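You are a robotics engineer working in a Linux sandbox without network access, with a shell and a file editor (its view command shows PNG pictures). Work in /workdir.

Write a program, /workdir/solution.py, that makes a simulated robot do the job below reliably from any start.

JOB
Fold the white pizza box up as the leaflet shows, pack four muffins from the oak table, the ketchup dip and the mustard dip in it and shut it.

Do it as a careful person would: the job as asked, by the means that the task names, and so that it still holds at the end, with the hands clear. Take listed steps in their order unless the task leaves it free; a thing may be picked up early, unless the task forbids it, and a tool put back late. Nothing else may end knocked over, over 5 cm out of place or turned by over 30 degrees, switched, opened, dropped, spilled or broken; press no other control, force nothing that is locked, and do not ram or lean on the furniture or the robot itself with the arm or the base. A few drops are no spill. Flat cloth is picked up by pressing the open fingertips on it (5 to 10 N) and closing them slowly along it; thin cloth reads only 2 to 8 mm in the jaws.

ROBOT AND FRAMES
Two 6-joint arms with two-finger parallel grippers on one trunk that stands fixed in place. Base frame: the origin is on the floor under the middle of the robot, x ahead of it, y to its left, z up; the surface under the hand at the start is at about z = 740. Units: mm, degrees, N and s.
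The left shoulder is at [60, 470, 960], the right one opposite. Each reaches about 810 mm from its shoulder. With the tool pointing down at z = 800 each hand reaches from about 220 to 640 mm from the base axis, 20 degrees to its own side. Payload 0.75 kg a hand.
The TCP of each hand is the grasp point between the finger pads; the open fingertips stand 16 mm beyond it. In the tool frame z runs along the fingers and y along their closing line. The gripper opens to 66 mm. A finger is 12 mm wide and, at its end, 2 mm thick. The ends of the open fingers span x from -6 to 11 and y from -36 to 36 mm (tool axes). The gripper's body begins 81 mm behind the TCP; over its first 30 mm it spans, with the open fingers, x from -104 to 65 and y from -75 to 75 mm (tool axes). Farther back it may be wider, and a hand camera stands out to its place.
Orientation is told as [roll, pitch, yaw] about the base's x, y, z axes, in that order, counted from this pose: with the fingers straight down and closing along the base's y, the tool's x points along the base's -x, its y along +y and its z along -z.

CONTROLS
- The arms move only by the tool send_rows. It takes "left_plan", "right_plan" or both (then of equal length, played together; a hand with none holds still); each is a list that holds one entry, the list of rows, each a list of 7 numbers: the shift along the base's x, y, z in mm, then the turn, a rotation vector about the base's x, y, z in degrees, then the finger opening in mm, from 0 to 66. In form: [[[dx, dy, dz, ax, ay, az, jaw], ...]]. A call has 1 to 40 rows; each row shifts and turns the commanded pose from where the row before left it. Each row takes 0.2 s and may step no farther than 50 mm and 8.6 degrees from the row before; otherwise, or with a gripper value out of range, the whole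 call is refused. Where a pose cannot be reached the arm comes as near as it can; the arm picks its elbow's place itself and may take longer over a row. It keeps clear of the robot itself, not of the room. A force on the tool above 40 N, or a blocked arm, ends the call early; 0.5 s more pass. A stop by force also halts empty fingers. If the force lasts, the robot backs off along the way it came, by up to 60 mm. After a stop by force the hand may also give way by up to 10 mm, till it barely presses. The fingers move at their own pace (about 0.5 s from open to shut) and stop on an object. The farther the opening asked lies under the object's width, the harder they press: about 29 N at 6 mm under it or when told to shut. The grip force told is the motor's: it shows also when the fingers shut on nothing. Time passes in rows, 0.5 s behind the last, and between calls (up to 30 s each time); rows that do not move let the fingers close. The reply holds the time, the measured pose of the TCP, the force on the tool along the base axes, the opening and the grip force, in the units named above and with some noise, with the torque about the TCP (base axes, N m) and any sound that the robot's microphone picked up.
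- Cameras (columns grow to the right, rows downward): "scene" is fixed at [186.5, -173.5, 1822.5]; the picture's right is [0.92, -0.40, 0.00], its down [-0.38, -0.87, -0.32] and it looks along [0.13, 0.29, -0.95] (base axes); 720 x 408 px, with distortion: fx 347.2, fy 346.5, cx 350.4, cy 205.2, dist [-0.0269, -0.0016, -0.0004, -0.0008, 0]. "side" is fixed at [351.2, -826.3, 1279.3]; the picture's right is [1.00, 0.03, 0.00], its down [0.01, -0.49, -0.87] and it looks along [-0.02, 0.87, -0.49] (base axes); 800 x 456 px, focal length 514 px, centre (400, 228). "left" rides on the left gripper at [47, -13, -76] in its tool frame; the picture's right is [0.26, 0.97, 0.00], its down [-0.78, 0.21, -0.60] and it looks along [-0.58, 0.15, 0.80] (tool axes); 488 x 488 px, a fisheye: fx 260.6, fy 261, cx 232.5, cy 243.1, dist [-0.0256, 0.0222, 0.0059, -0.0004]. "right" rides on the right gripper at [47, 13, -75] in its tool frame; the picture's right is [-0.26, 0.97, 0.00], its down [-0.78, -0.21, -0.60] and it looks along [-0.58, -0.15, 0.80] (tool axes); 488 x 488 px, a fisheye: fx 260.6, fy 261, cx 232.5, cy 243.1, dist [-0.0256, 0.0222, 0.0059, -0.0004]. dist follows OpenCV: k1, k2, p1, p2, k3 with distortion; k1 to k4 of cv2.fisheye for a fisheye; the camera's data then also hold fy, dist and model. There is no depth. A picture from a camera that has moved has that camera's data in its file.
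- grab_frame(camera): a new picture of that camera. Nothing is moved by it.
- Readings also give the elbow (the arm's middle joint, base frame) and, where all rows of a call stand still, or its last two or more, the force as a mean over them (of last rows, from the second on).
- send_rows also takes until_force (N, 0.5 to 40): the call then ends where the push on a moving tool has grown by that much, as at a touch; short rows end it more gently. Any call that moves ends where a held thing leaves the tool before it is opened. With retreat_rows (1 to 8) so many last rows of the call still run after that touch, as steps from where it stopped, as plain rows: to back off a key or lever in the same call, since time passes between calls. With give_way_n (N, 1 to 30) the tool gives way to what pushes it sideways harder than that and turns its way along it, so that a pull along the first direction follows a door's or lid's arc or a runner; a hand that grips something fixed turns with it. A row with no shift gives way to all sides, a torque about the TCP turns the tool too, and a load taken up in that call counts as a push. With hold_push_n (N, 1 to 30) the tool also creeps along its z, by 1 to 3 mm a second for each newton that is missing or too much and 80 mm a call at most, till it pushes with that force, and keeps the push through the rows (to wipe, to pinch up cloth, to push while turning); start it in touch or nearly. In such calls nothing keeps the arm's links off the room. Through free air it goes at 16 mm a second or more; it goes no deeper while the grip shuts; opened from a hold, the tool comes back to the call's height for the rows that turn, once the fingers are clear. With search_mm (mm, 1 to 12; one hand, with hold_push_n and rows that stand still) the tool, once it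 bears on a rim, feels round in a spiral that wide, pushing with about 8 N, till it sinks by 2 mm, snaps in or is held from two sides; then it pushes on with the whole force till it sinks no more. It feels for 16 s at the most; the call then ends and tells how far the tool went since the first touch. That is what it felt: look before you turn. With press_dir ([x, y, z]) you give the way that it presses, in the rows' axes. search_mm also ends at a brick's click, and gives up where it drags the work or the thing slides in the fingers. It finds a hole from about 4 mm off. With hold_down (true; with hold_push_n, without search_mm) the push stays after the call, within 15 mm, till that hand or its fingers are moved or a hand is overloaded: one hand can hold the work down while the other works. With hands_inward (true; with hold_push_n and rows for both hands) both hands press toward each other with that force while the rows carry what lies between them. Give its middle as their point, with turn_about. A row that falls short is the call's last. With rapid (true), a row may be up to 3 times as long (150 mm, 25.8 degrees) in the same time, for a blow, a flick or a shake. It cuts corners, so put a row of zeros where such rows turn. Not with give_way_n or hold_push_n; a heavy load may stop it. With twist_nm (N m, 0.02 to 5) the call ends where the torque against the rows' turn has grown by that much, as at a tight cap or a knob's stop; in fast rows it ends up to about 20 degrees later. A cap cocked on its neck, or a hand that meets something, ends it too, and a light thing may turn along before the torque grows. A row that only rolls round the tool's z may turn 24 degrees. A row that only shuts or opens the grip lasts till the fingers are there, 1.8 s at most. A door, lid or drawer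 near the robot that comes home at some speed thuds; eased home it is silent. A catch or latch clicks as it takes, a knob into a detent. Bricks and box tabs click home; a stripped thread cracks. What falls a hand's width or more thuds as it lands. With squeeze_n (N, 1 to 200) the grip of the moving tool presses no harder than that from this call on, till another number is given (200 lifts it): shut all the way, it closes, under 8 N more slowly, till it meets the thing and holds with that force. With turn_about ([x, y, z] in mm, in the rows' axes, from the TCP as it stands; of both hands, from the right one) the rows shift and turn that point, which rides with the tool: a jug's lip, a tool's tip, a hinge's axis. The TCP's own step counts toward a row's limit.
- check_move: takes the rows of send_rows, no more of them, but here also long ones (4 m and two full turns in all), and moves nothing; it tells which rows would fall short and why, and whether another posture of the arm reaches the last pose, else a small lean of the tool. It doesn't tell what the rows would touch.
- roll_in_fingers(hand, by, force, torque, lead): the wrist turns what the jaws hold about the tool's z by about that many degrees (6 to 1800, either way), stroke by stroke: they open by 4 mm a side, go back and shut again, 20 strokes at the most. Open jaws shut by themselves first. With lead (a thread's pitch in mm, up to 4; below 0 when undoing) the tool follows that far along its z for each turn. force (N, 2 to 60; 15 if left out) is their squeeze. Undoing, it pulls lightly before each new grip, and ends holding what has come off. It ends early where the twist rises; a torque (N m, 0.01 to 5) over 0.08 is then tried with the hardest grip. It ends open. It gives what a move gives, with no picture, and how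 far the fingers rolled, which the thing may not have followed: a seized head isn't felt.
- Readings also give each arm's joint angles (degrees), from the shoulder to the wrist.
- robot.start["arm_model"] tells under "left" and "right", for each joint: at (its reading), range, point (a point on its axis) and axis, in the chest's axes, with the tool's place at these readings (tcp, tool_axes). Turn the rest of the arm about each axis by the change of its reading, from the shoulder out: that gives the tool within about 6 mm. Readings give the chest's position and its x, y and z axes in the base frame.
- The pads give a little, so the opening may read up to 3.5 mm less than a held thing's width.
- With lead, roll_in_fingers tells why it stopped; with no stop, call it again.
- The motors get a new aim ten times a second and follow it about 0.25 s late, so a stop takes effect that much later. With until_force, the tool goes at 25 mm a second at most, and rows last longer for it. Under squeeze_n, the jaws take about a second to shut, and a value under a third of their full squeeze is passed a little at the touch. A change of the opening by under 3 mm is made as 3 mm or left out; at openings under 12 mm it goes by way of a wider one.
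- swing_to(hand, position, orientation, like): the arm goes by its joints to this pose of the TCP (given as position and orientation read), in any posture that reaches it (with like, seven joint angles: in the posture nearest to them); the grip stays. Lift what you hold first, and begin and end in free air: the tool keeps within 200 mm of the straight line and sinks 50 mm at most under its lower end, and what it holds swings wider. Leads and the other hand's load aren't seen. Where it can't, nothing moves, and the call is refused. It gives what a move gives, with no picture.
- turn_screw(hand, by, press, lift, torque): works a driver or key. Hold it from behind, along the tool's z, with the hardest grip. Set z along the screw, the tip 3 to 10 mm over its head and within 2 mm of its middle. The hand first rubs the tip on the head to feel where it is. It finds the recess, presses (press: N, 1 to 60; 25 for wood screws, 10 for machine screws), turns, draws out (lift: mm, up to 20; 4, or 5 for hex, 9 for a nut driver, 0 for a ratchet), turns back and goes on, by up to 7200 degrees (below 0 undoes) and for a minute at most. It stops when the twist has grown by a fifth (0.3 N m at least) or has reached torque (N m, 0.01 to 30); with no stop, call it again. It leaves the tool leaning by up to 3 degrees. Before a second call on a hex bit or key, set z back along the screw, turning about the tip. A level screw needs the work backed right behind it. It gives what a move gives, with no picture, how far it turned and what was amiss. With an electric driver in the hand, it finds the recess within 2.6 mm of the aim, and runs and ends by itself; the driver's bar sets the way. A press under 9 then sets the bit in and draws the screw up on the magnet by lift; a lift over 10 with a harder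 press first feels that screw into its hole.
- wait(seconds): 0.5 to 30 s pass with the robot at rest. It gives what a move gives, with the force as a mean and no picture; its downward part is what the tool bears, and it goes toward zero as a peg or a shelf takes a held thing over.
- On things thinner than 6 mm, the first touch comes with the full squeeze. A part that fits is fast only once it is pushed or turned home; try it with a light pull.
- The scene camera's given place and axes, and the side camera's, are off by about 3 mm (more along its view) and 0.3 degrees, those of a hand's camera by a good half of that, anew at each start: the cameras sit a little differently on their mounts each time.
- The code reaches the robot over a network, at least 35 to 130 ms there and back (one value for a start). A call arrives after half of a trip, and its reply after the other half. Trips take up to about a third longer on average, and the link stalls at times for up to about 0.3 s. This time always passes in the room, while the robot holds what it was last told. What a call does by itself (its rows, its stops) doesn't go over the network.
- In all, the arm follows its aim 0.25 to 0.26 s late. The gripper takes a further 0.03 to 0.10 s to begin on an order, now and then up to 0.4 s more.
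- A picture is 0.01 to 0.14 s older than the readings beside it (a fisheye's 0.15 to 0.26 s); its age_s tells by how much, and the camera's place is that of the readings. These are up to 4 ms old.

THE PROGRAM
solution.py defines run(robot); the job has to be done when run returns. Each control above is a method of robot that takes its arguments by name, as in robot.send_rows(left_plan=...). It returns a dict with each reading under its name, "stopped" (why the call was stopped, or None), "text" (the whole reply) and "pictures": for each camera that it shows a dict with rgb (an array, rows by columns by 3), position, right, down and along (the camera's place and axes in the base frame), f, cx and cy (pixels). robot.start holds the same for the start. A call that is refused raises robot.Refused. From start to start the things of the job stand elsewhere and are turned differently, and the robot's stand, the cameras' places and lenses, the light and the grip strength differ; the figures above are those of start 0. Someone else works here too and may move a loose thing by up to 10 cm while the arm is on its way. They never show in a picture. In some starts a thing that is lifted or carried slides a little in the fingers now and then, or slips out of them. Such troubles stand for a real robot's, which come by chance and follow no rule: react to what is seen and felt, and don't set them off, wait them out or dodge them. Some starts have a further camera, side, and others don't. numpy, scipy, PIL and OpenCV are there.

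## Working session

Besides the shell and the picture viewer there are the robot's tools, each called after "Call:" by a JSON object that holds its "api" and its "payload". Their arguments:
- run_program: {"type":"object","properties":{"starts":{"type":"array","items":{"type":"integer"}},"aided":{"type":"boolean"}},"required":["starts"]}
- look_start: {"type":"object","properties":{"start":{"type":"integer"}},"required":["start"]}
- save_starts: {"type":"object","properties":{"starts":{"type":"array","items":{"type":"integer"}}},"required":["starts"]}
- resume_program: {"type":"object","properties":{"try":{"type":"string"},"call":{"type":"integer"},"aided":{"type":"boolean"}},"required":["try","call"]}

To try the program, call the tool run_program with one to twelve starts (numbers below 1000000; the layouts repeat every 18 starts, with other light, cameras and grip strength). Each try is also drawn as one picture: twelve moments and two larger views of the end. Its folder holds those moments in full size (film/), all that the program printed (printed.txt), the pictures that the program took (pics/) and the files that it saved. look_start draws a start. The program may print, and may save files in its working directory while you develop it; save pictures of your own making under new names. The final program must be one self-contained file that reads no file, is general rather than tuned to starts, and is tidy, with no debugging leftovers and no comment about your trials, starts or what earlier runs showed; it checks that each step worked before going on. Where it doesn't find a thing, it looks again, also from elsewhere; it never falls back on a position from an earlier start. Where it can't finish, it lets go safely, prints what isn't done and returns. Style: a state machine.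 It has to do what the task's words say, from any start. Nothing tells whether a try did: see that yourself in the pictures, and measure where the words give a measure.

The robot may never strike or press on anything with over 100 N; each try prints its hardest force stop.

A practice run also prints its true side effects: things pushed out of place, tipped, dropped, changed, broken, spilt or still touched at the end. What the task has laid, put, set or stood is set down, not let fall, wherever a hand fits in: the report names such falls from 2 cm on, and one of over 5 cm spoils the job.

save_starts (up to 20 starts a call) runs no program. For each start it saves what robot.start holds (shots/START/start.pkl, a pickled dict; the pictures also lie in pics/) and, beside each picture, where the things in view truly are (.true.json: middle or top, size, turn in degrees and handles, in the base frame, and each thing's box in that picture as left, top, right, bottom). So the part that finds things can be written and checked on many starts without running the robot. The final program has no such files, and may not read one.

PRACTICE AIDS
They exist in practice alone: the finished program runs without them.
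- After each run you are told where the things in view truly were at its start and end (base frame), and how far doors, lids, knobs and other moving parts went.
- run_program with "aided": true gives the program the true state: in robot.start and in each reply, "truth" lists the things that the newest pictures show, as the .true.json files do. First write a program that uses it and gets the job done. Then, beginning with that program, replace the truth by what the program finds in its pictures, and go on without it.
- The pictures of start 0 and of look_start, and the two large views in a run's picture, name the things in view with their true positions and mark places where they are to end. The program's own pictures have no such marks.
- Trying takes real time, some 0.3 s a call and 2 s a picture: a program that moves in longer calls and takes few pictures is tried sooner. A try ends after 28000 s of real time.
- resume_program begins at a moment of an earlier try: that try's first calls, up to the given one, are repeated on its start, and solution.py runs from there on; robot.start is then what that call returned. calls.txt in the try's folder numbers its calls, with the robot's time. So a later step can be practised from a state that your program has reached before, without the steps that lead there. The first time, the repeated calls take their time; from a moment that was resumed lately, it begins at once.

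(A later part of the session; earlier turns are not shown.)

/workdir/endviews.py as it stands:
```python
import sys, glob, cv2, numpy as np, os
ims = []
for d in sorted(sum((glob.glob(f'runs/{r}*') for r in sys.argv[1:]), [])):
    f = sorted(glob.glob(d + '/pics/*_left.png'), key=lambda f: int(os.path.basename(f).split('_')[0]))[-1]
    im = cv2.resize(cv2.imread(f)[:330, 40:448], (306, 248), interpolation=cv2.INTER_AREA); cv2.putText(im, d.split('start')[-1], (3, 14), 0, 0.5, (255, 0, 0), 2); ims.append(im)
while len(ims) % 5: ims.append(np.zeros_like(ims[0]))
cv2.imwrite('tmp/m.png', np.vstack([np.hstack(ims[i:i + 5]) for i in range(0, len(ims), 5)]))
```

Call:
{"api": "run_program", "payload": {"starts": [540012,333013,612014,279015,846016,414017]}}

```text
start 540012: the program ran to its end; ended at 1042 s after 464 calls; force stops 0; side effects: none; picture: runs/097_start540012/film.png
truly, at the start (base frame, mm): white pizza box middle [385.0, 121.0, 741.0], turned -164.0 degrees; muffin middle [571.0, 278.0, 756.0], turned 50.0 degrees; white pizza box inside top [385.0, 119.0, 743.0], turned -164.0 degrees; muffin middle [573.0, 392.0, 756.0], turned 145.0 degrees; muffin middle [393.0, 402.0, 756.0], turned 9.0 degrees; muffin middle [299.0, 394.0, 756.0], turned -26.0 degrees; ketchup dip middle [334.0, -292.0, 755.0], turned -6.0 degrees; mustard dip middle [317.0, -419.0, 755.0], turned 23.0 degrees; white pizza box right back ear middle [304.0, -30.0, 741.0], turned to 0.0 degrees (shut 90.0, open 0.0); white pizza box inner wall middle [333.0, 302.0, 741.0], turned to -0.0 degrees (shut 90.0, open 0.0); white pizza box wall top middle [341.0, 272.0, 741.0], turned to -0.0 degrees (shut 90.0, open 0.0); white pizza box front wall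 middle [350.0, 241.0, 741.0], turned to -0.0 degrees (shut 90.0, open 0.0); white pizza box left front ear middle [466.0, 272.0, 741.0], turned to -0.0 degrees (shut 90.0, open 0.0); white pizza box right side middle [270.0, 87.0, 741.0], turned to 0.0 degrees (shut 90.0, open 0.0); white pizza box back wall middle [420.0, 0.0, 741.0], turned to -0.0 degrees (shut 90.0, open 0.0); white pizza box right lid wing middle [349.0, -149.0, 741.0], turned to 0.0 degrees (shut 90.0, open 0.0)
truly, at the end (base frame, mm): white pizza box middle [380.0, 25.0, 741.0], turned -177.0 degrees; muffin middle [430.0, 62.0, 759.0], turned 74.0 degrees; white pizza box inside top [380.0, 23.0, 743.0], turned -177.0 degrees; muffin middle [379.0, 60.0, 759.0], turned 157.0 degrees; muffin middle [327.0, -10.0, 759.0], turned 24.0 degrees; muffin middle [326.0, 57.0, 759.0], turned -7.0 degrees; ketchup dip middle [435.0, -6.0, 758.0], turned -12.0 degrees; mustard dip middle [380.0, -9.0, 758.0], turned 14.0 degrees; spindle middle [525.0, -830.0, 824.0], turned -90.0 degrees; spindle holder middle [525.0, -830.0, 754.0], turned -90.0 degrees
truly, parts that move: white pizza box right back ear turns from 90 (shut) to 0 (open) degrees: 0 at the start, -27.9 to 149 on the way, 89.5 at the end; white pizza box inner wall turns from 90 (shut) to 0 (open) degrees: -0 at the start, -0 to 110.1 on the way, 92.1 at the end; white pizza box wall top turns from 90 (shut) to 0 (open) degrees: -0 at the start, -0 to 97.2 on the way, 87.2 at the end; white pizza box front wall turns from 90 (shut) to 0 (open) degrees: -0 at the start, -0.1 to 90.4 on the way, 89.5 at the end; white pizza box left front ear turns from 90 (shut) to 0 (open) degrees: -0 at the start, -29 to 148.3 on the way, 89.6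 at the end; white pizza box right side turns from 90 (shut) to 0 (open) degrees: 0 at the start, 0 to 146.5 on the way, 90.2 at the end; white pizza box back wall turns from 90 (shut) to 0 (open) degrees: -0 at the start, -2.9 to 90.4 on the way, 87.8 at the end; white pizza box right lid wing turns from 90 (shut) to 0 (open) degrees: 0 at the start, 0 to 147.6 on the way, 88.3 at the end
The box is folded, packed and shut.

start 333013: the program ran to its end; ended at 973 s after 437 calls; force stops 0; side effects: none; picture: runs/097_start333013/film.png
truly, at the start (base frame, mm): white pizza box middle [332.0, 71.0, 741.0], turned 159.0 degrees; muffin middle [538.0, 335.0, 756.0], turned 98.0 degrees; white pizza box inside top [332.0, 69.0, 743.0], turned 159.0 degrees; muffin middle [426.0, 337.0, 756.0], turned 51.0 degrees; muffin middle [331.0, 352.0, 756.0], turned -3.0 degrees; muffin middle [257.0, 330.0, 756.0], turned -13.0 degrees; ketchup dip middle [346.0, -394.0, 755.0], turned 49.0 degrees; mustard dip middle [468.0, -444.0, 755.0], turned 124.0 degrees; white pizza box left back ear middle [402.0, -86.0, 741.0], turned to 0.0 degrees (shut 90.0, open 0.0); white pizza box back wall middle [288.0, -46.0, 741.0], turned to -0.0 degrees (shut 90.0, open 0.0); white pizza box left side middle [445.0, 29.0, 741.0], turned to 0.0 degrees (shut 90.0, open 0.0); white pizza box left lid wing middle [347.0, -201.0, 741.0], turned to 0.0 degrees (shut 90.0, open 0.0); white pizza box lid middle [246.0, -159.0, 741.0], turned to 0.0 degrees (shut 90.0, open 0.0); white pizza box right back ear middle [177.0, -2.0, 741.0], turned to 0.0 degrees (shut 90.0, open 0.0); white pizza box inner wall middle [399.0, 248.0, 741.0], turned to -0.0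 degrees (shut 90.0, open 0.0); white pizza box wall top middle [387.0, 218.0, 741.0], turned to -0.0 degrees (shut 90.0, open 0.0)
truly, at the end (base frame, mm): white pizza box middle [383.0, 22.0, 741.0], turned -177.0 degrees; muffin middle [436.0, 58.0, 759.0], turned 116.0 degrees; white pizza box inside top [383.0, 20.0, 743.0], turned -177.0 degrees; muffin middle [380.0, 57.0, 759.0], turned 75.0 degrees; muffin middle [329.0, -15.0, 759.0], turned 23.0 degrees; muffin middle [326.0, 54.0, 759.0], turned 26.0 degrees; ketchup dip middle [383.0, -14.0, 758.0], turned 36.0 degrees; mustard dip middle [438.0, -10.0, 758.0], turned 123.0 degrees; spindle middle [475.0, -880.0, 824.0], turned -90.0 degrees; spindle holder middle [475.0, -880.0, 754.0], turned -90.0 degrees
truly, parts that move: white pizza box left back ear turns from 90 (shut) to 0 (open) degrees: 0 at the start, -13.6 to 149.1 on the way, 89.5 at the end; white pizza box back wall turns from 90 (shut) to 0 (open) degrees: -0 at the start, -1.9 to 90.4 on the way, 87.8 at the end; white pizza box left side turns from 90 (shut) to 0 (open) degrees: 0 at the start, 0 to 147.2 on the way, 89.5 at the end; white pizza box left lid wing turns from 90 (shut) to 0 (open) degrees: 0 at the start, 0 to 147 on the way, 88.2 at the end; white pizza box lid turns from 90 (shut) to 0 (open) degrees: 0 at the start, -4.1 to 93.5 on the way, 93.5 at the end; white pizza box right back ear turns from 90 (shut) to 0 (open) degrees: 0 at the start, -27.9 to 148.7 on the way, 89.5 at the end; white pizza box inner wall turns from 90 (shut) to 0 (open) degrees: -0 at the start, -0 to 109.6 on the way, 88.6 at the end; white pizza box wall top turns from 90 (shut) to 0 (open) degrees: -0 at the start, -0 to 97.6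 on the way, 90.7 at the end
The box is folded, packed and shut.

start 612014: the program ran to its end; ended at 977 s after 453 calls; force stops 0; side effects: none; picture: runs/097_start612014/film.png
truly, at the start (base frame, mm): white pizza box middle [373.0, -10.0, 741.0], turned -168.0 degrees; muffin middle [585.0, 283.0, 756.0], turned 94.0 degrees; white pizza box inside top [374.0, -12.0, 743.0], turned -168.0 degrees; muffin middle [302.0, 253.0, 756.0], turned -33.0 degrees; muffin middle [389.0, 353.0, 756.0], turned 36.0 degrees; muffin middle [285.0, 335.0, 756.0], turned 7.0 degrees; ketchup dip middle [244.0, -380.0, 755.0], turned 104.0 degrees; mustard dip middle [349.0, -485.0, 755.0], turned -155.0 degrees; white pizza box inner wall middle [333.0, 174.0, 741.0], turned to -0.0 degrees (shut 90.0, open 0.0); white pizza box wall top middle [340.0, 143.0, 741.0], turned to -0.0 degrees (shut 90.0, open 0.0); white pizza box front wall middle [346.0, 112.0, 741.0], turned to -0.0 degrees (shut 90.0, open 0.0); white pizza box right back ear middle [283.0, -156.0, 741.0], turned to 0.0 degrees (shut 90.0, open 0.0); white pizza box right side middle [256.0, -36.0, 741.0], turned to 0.0 degrees (shut 90.0, open 0.0); white pizza box right front ear middle [230.0, 83.0, 741.0], turned to -0.0 degrees (shut 90.0, open 0.0); white pizza box left front ear middle [464.0, 135.0, 741.0], turned to -0.0 degrees (shut 90.0, open 0.0); white pizza box back wall middle [401.0, -133.0, 741.0], turned to -0.0 degrees (shut 90.0, open 0.0)
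truly, at the end (base frame, mm): white pizza box middle [378.0, 20.0, 741.0], turned -177.0 degrees; muffin middle [377.0, 56.0, 759.0], turned 13.0 degrees; white pizza box inside top [378.0, 18.0, 743.0], turned -177.0 degrees; muffin middle [432.0, 59.0, 759.0], turned 118.0 degrees; muffin middle [324.0, -14.0, 759.0], turned 60.0 degrees; muffin middle [323.0, 54.0, 759.0], turned 40.0 degrees; ketchup dip middle [379.0, -13.0, 758.0], turned 139.0 degrees; mustard dip middle [434.0, -9.0, 758.0], turned -150.0 degrees; spindle middle [475.0, -880.0, 824.0], turned -90.0 degrees; spindle holder middle [475.0, -880.0, 754.0], turned -90.0 degrees
truly, parts that move: white pizza box inner wall turns from 90 (shut) to 0 (open) degrees: -0 at the start, -0 to 110.4 on the way, 89.8 at the end; white pizza box wall top turns from 90 (shut) to 0 (open) degrees: -0 at the start, -0 to 96.8 on the way, 89.4 at the end; white pizza box front wall turns from 90 (shut) to 0 (open) degrees: -0 at the start, -0.1 to 90.4 on the way, 89.5 at the end; white pizza box right back ear turns from 90 (shut) to 0 (open) degrees: 0 at the start, -27.9 to 149 on the way, 89.5 at the end; white pizza box right side turns from 90 (shut) to 0 (open) degrees: 0 at the start, 0 to 146.7 on the way, 89.6 at the end; white pizza box right front ear turns from 90 (shut) to 0 (open) degrees: -0 at the start, -16.7 to 149 on the way, 89.6 at the end; white pizza box left front ear turns from 90 (shut) to 0 (open) degrees: -0 at the start, -27.9 to 148.4 on the way, 89.6 at the end; white pizza box back wall turns from 90 (shut) to 0 (open) degrees: -0 at the start, -3 to 90.4 on the way, 87.8 at the end
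The box is folded, packed and shut.

start 279015: the program ran to its end; ended at 1011 s after 447 calls; force stops 0; side effects: none; picture: runs/097_start279015/film.png
truly, at the start (base frame, mm): white pizza box middle [422.0, -30.0, 741.0], turned -173.0 degrees; muffin middle [662.0, 255.0, 756.0], turned 113.0 degrees; white pizza box inside top [422.0, -31.0, 743.0], turned -173.0 degrees; muffin middle [457.0, 275.0, 756.0], turned 17.0 degrees; muffin middle [367.0, 313.0, 756.0], turned -43.0 degrees; muffin middle [585.0, 175.0, 756.0], turned 77.0 degrees; ketchup dip middle [619.0, -491.0, 755.0], turned -178.0 degrees; mustard dip middle [541.0, -443.0, 755.0], turned 104.0 degrees; white pizza box back wall middle [437.0, -154.0, 741.0], turned to -0.0 degrees (shut 90.0, open 0.0); white pizza box right back ear middle [317.0, -165.0, 741.0], turned to 0.0 degrees (shut 90.0, open 0.0); white pizza box lid middle [451.0, -273.0, 741.0], turned to 0.0 degrees (shut 90.0, open 0.0); white pizza box right lid wing middle [342.0, -290.0, 741.0], turned to 0.0 degrees (shut 90.0, open 0.0); white pizza box right side middle [303.0, -44.0, 741.0], turned to 0.0 degrees (shut 90.0, open 0.0); white pizza box left back ear middle [556.0, -138.0, 741.0], turned to 0.0 degrees (shut 90.0, open 0.0); white pizza box left lid wing middle [560.0, -264.0, 741.0], turned to 0.0 degrees (shut 90.0, open 0.0); white pizza box left side middle [542.0, -16.0, 741.0], turned to 0.0 degrees (shut 90.0, open 0.0)
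truly, at the end (base frame, mm): white pizza box middle [379.0, 29.0, 741.0], turned -177.0 degrees; muffin middle [378.0, 65.0, 759.0], turned 109.0 degrees; white pizza box inside top [379.0, 27.0, 743.0], turned -177.0 degrees; muffin middle [328.0, -6.0, 759.0], turned 47.0 degrees; muffin middle [433.0, 68.0, 759.0], turned 136.0 degrees; muffin middle [323.0, 62.0, 759.0], turned -11.0 degrees; ketchup dip middle [435.0, -3.0, 758.0], turned -173.0 degrees; mustard dip middle [379.0, -5.0, 758.0], turned 104.0 degrees
truly, parts that move: white pizza box back wall turns from 90 (shut) to 0 (open) degrees: -0 at the start, -3.1 to 90.4 on the way, 87.8 at the end; white pizza box right back ear turns from 90 (shut) to 0 (open) degrees: 0 at the start, -27.9 to 149.2 on the way, 89.5 at the end; white pizza box lid turns from 90 (shut) to 0 (open) degrees: 0 at the start, -3.7 to 93.3 on the way, 93.3 at the end; white pizza box right lid wing turns from 90 (shut) to 0 (open) degrees: 0 at the start, 0 to 147.2 on the way, 88.2 at the end; white pizza box right side turns from 90 (shut) to 0 (open) degrees: 0 at the start, 0 to 146.4 on the way, 90 at the end; white pizza box left back ear turns from 90 (shut) to 0 (open) degrees: 0 at the start, -13.9 to 150.4 on the way, 89.5 at the end; white pizza box left lid wing turns from 90 (shut) to 0 (open) degrees: 0 at the start, 0 to 146.3 on the way, 88.2 at the end; white pizza box left side turns from 90 (shut) to 0 (open) degrees: 0 at the start, 0 to 147.4 on the way, 89.5 at the end
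The box is folded, packed and shut.

start 846016: the program ran to its end; ended at 1020 s after 471 calls; force stops 0; side effects: none; picture: runs/097_start846016/film.png
truly, at the start (base frame, mm): white pizza box middle [460.0, 38.0, 741.0], turned 172.0 degrees; muffin middle [617.0, 272.0, 756.0], turned 129.0 degrees; white pizza box inside top [460.0, 37.0, 743.0], turned 172.0 degrees; muffin middle [265.0, 222.0, 756.0], turned -3.0 degrees; muffin middle [256.0, 363.0, 756.0], turned -19.0 degrees; muffin middle [419.0, 312.0, 756.0], turned 56.0 degrees; ketchup dip middle [356.0, -483.0, 755.0], turned -23.0 degrees; mustard dip middle [440.0, -423.0, 755.0], turned 85.0 degrees; white pizza box right back ear middle [324.0, -66.0, 741.0], turned to 0.0 degrees (shut 90.0, open 0.0); white pizza box right front ear middle [358.0, 177.0, 741.0], turned to -0.0 degrees (shut 90.0, open 0.0); white pizza box back wall middle [442.0, -86.0, 741.0], turned to -0.0 degrees (shut 90.0, open 0.0); white pizza box right side middle [341.0, 55.0, 741.0], turned to 0.0 degrees (shut 90.0, open 0.0); white pizza box right lid wing middle [316.0, -193.0, 741.0], turned to 0.0 degrees (shut 90.0, open 0.0); white pizza box lid middle [425.0, -205.0, 741.0], turned to 0.0 degrees (shut 90.0, open 0.0); white pizza box front wall middle [478.0, 162.0, 741.0], turned to -0.0 degrees (shut 90.0, open 0.0); white pizza box wall top middle [482.0, 194.0, 741.0], turned to -0.0 degrees (shut 90.0, open 0.0)
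truly, at the end (base frame, mm): white pizza box middle [380.0, 24.0, 741.0], turned -177.0 degrees; muffin middle [326.0, -12.0, 759.0], turned 53.0 degrees; white pizza box inside top [380.0, 22.0, 743.0], turned -177.0 degrees; muffin middle [436.0, 64.0, 759.0], turned 152.0 degrees; muffin middle [380.0, 60.0, 759.0], turned 84.0 degrees; muffin middle [323.0, 57.0, 759.0], turned 15.0 degrees; ketchup dip middle [381.0, -9.0, 758.0], turned -16.0 degrees; mustard dip middle [437.0, -4.0, 758.0], turned 82.0 degrees; spindle middle [475.0, -880.0, 824.0], turned -90.0 degrees
truly, parts that move: white pizza box right back ear turns from 90 (shut) to 0 (open) degrees: 0 at the start, -30.5 to 149 on the way, 89.5 at the end; white pizza box right front ear turns from 90 (shut) to 0 (open) degrees: -0 at the start, -18.1 to 148.9 on the way, 89.6 at the end; white pizza box back wall turns from 90 (shut) to 0 (open) degrees: -0 at the start, -2.5 to 90.4 on the way, 87.8 at the end; white pizza box right side turns from 90 (shut) to 0 (open) degrees: 0 at the start, 0 to 147.6 on the way, 89.6 at the end; white pizza box right lid wing turns from 90 (shut) to 0 (open) degrees: 0 at the start, 0 to 146.6 on the way, 88.2 at the end; white pizza box lid turns from 90 (shut) to 0 (open) degrees: 0 at the start, -5.4 to 93.4 on the way, 93.4 at the end; white pizza box front wall turns from 90 (shut) to 0 (open) degrees: -0 at the start, -0.1 to 90.4 on the way, 89.5 at the end; white pizza box wall top turns from 90 (shut) to 0 (open) degrees: -0 at the start, -0 to 96.8 on the way, 89.4 at the end
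The box is folded, packed and shut.

start 414017: the program ran to its end; ended at 1011 s after 445 calls; force stops 0; side effects: none; picture: runs/097_start414017/film.png
truly, at the start (base frame, mm): white pizza box middle [457.0, 71.0, 741.0], turned -180.0 degrees; muffin middle [312.0, 313.0, 756.0], turned -53.0 degrees; white pizza box inside top [457.0, 69.0, 743.0], turned -180.0 degrees; muffin middle [704.0, 323.0, 756.0], turned 96.0 degrees; muffin middle [404.0, 383.0, 756.0], turned -13.0 degrees; muffin middle [494.0, 354.0, 756.0], turned 61.0 degrees; ketchup dip middle [364.0, -384.0, 755.0], turned 158.0 degrees; mustard dip middle [603.0, -382.0, 755.0], turned 103.0 degrees; white pizza box inner wall middle [456.0, 259.0, 741.0], turned to -0.0 degrees (shut 90.0, open 0.0); white pizza box wall top middle [456.0, 228.0, 741.0], turned to -0.0 degrees (shut 90.0, open 0.0); white pizza box front wall middle [457.0, 196.0, 741.0], turned to -0.0 degrees (shut 90.0, open 0.0); white pizza box right front ear middle [337.0, 193.0, 741.0], turned to -0.0 degrees (shut 90.0, open 0.0); white pizza box right back ear middle [338.0, -52.0, 741.0], turned to 0.0 degrees (shut 90.0, open 0.0); white pizza box right lid wing middle [349.0, -179.0, 741.0], turned to 0.0 degrees (shut 90.0, open 0.0); white pizza box back wall middle [458.0, -54.0, 741.0], turned to -0.0 degrees (shut 90.0, open 0.0); white pizza box lid middle [458.0, -174.0, 741.0], turned to 0.0 degrees (shut 90.0, open 0.0)
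truly, at the end (base frame, mm): white pizza box middle [380.0, 29.0, 741.0], turned -177.0 degrees; muffin middle [430.0, 69.0, 759.0], turned 113.0 degrees; white pizza box inside top [380.0, 27.0, 743.0], turned -177.0 degrees; muffin middle [379.0, 67.0, 759.0], turned 81.0 degrees; muffin middle [325.0, -4.0, 759.0], turned 4.0 degrees; muffin middle [326.0, 63.0, 759.0], turned -18.0 degrees; ketchup dip middle [380.0, -5.0, 758.0], turned 142.0 degrees; spindle middle [525.0, -830.0, 824.0], turned -90.0 degrees; spindle holder middle [525.0, -830.0, 754.0], turned -90.0 degrees
truly, parts that move: white pizza box inner wall turns from 90 (shut) to 0 (open) degrees: -0 at the start, -0 to 109.7 on the way, 89.9 at the end; white pizza box wall top turns from 90 (shut) to 0 (open) degrees: -0 at the start, -0 to 96.9 on the way, 89.4 at the end; white pizza box front wall turns from 90 (shut) to 0 (open) degrees: -0 at the start, -0.1 to 90.4 on the way, 89.5 at the end; white pizza box right front ear turns from 90 (shut) to 0 (open) degrees: -0 at the start, -25.8 to 149.1 on the way, 89.6 at the end; white pizza box right back ear turns from 90 (shut) to 0 (open) degrees: 0 at the start, -25.8 to 149.5 on the way, 89.5 at the end; white pizza box right lid wing turns from 90 (shut) to 0 (open) degrees: 0 at the start, 0 to 146.5 on the way, 88.2 at the end; white pizza box back wall turns from 90 (shut) to 0 (open) degrees: -0 at the start, -2.8 to 90.4 on the way, 87.8 at the end; white pizza box lid turns from 90 (shut) to 0 (open) degrees: 0 at the start, -4.5 to 93.4 on the way, 93.4 at the end
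The box is folded, packed and shut.
```

```bash
cd /workdir && python endviews.py 096 097; cmp solution.py tmp/final_096.py && echo same
```

```text
same
```

View /workdir/tmp/m.png

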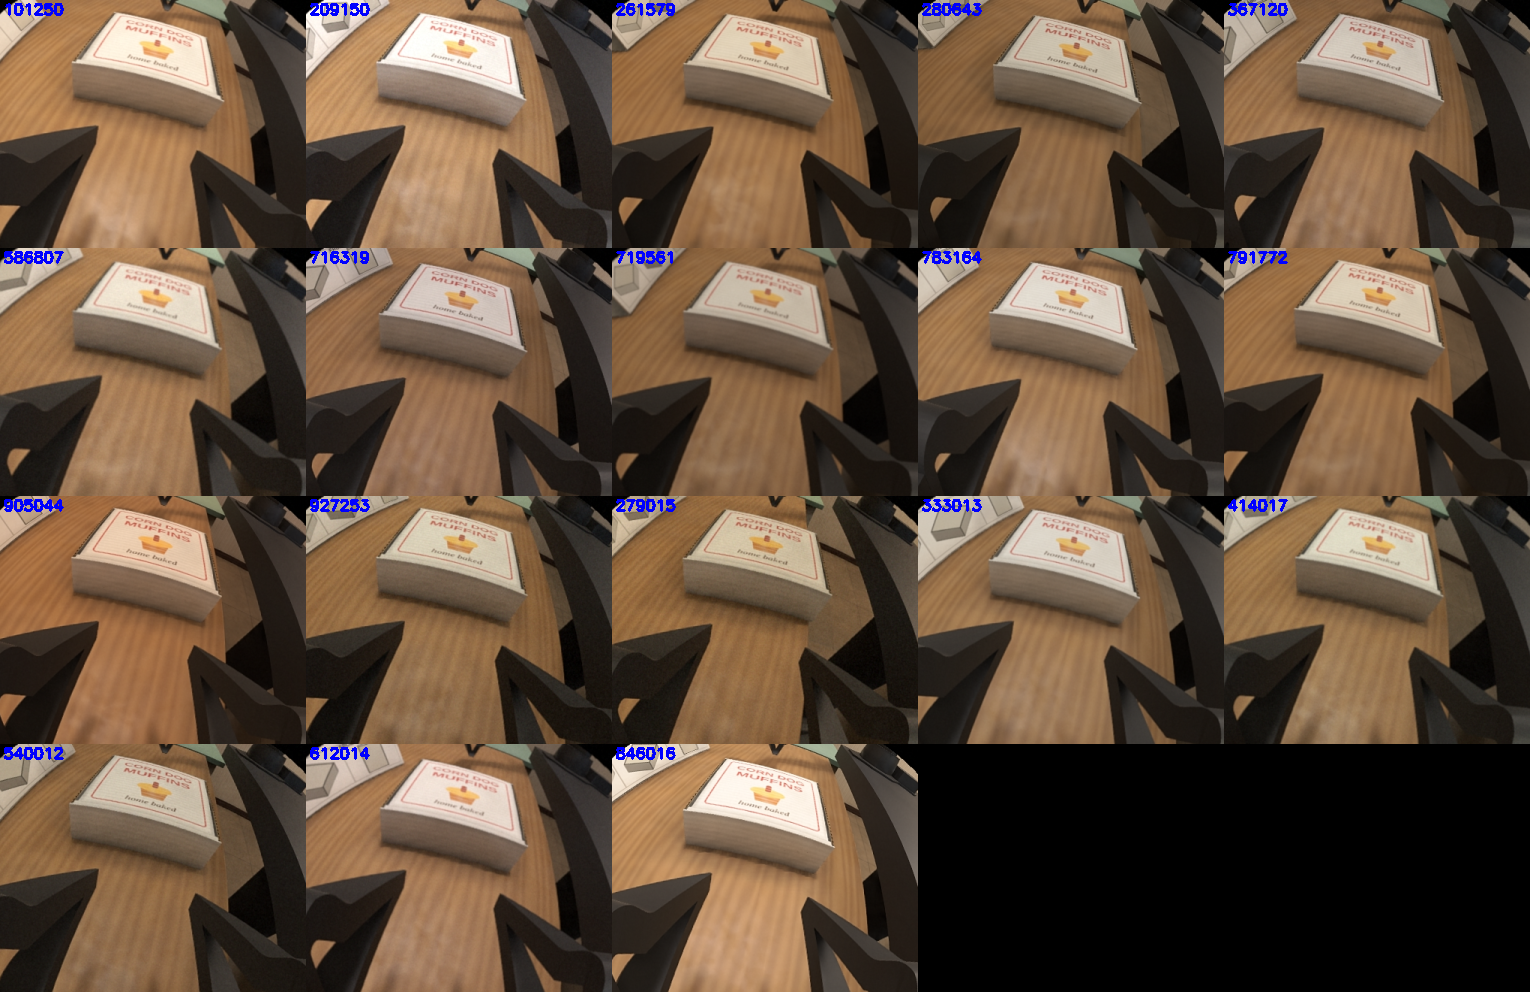

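```bash
cd /workdir && python3 - <<'E'
import glob, os, cv2, numpy as np
ims=[]
for d in sorted(glob.glob('runs/096*')+glob.glob('runs/097*')):
    num=lambda f:int(os.path.basename(f).split('_')[0])
    r=max(map(num,glob.glob(d+'/pics/*_right.png')))
    f=max((f for f in glob.glob(d+'/pics/*_left.png') if num(f)<r), key=num)
    im=cv2.resize(cv2.imread(f)[0:240,80:400],(304,228),interpolation=cv2.INTER_AREA)
    cv2.putText(im,d.split('start')[-1],(3,14),0,0.5,(255,0,0),2); ims.append(im)
while len(ims)%5: ims.append(np.zeros_like(ims[0]))
cv2.imwrite('tmp/m.png',np.vstack([np.hstack(ims[i:i+5]) for i in range(0,len(ims),5)]))
E
cmp solution.py tmp/final_096.py && echo same
```

```text
same
```

View /workdir/tmp/m.png

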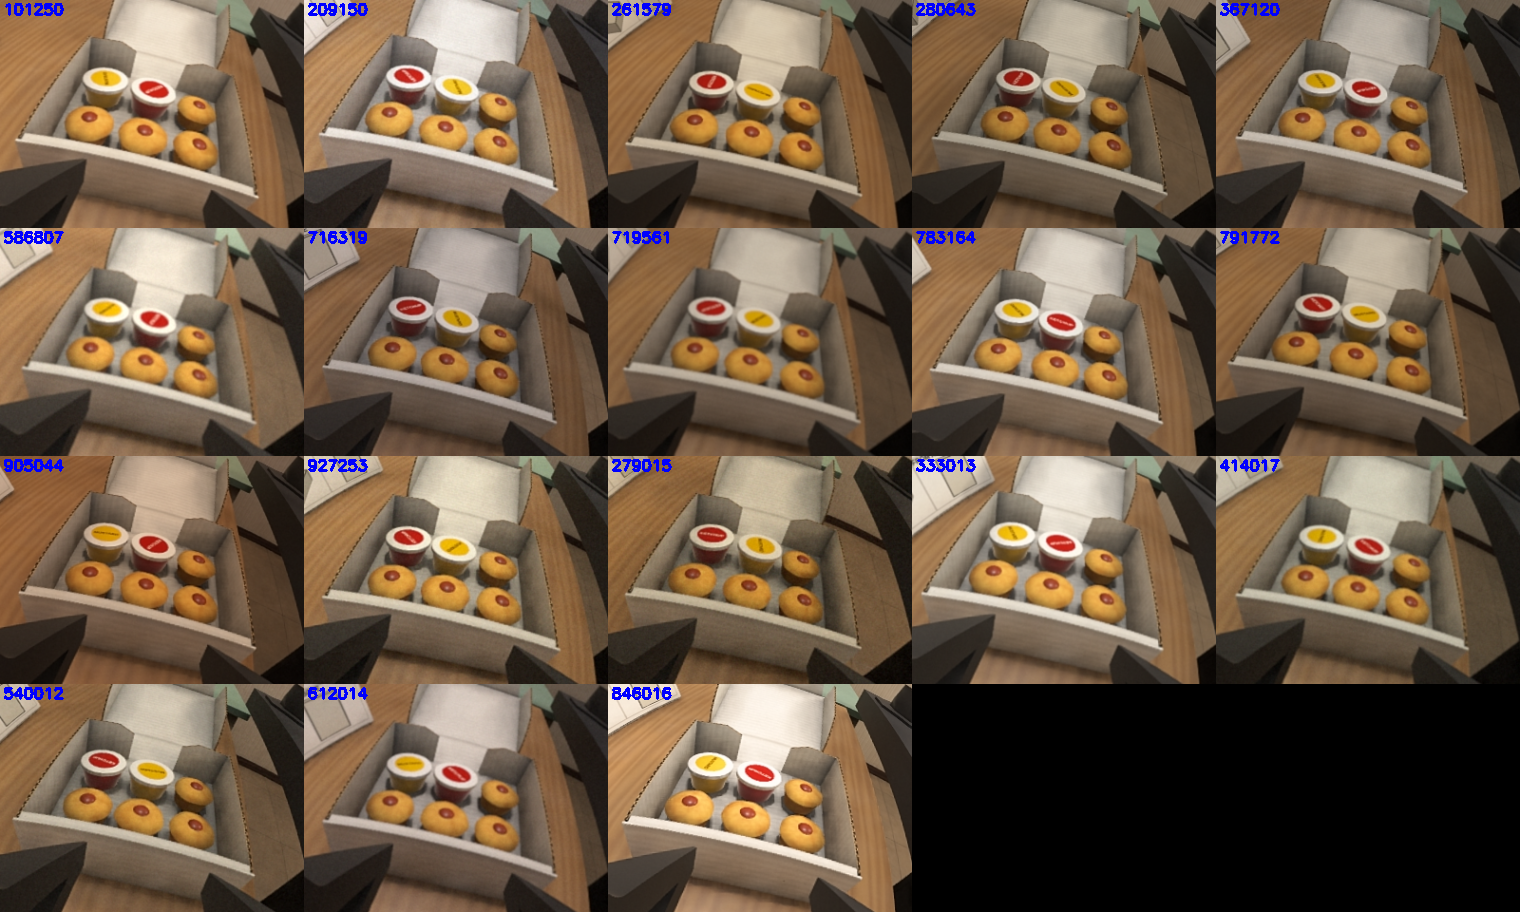

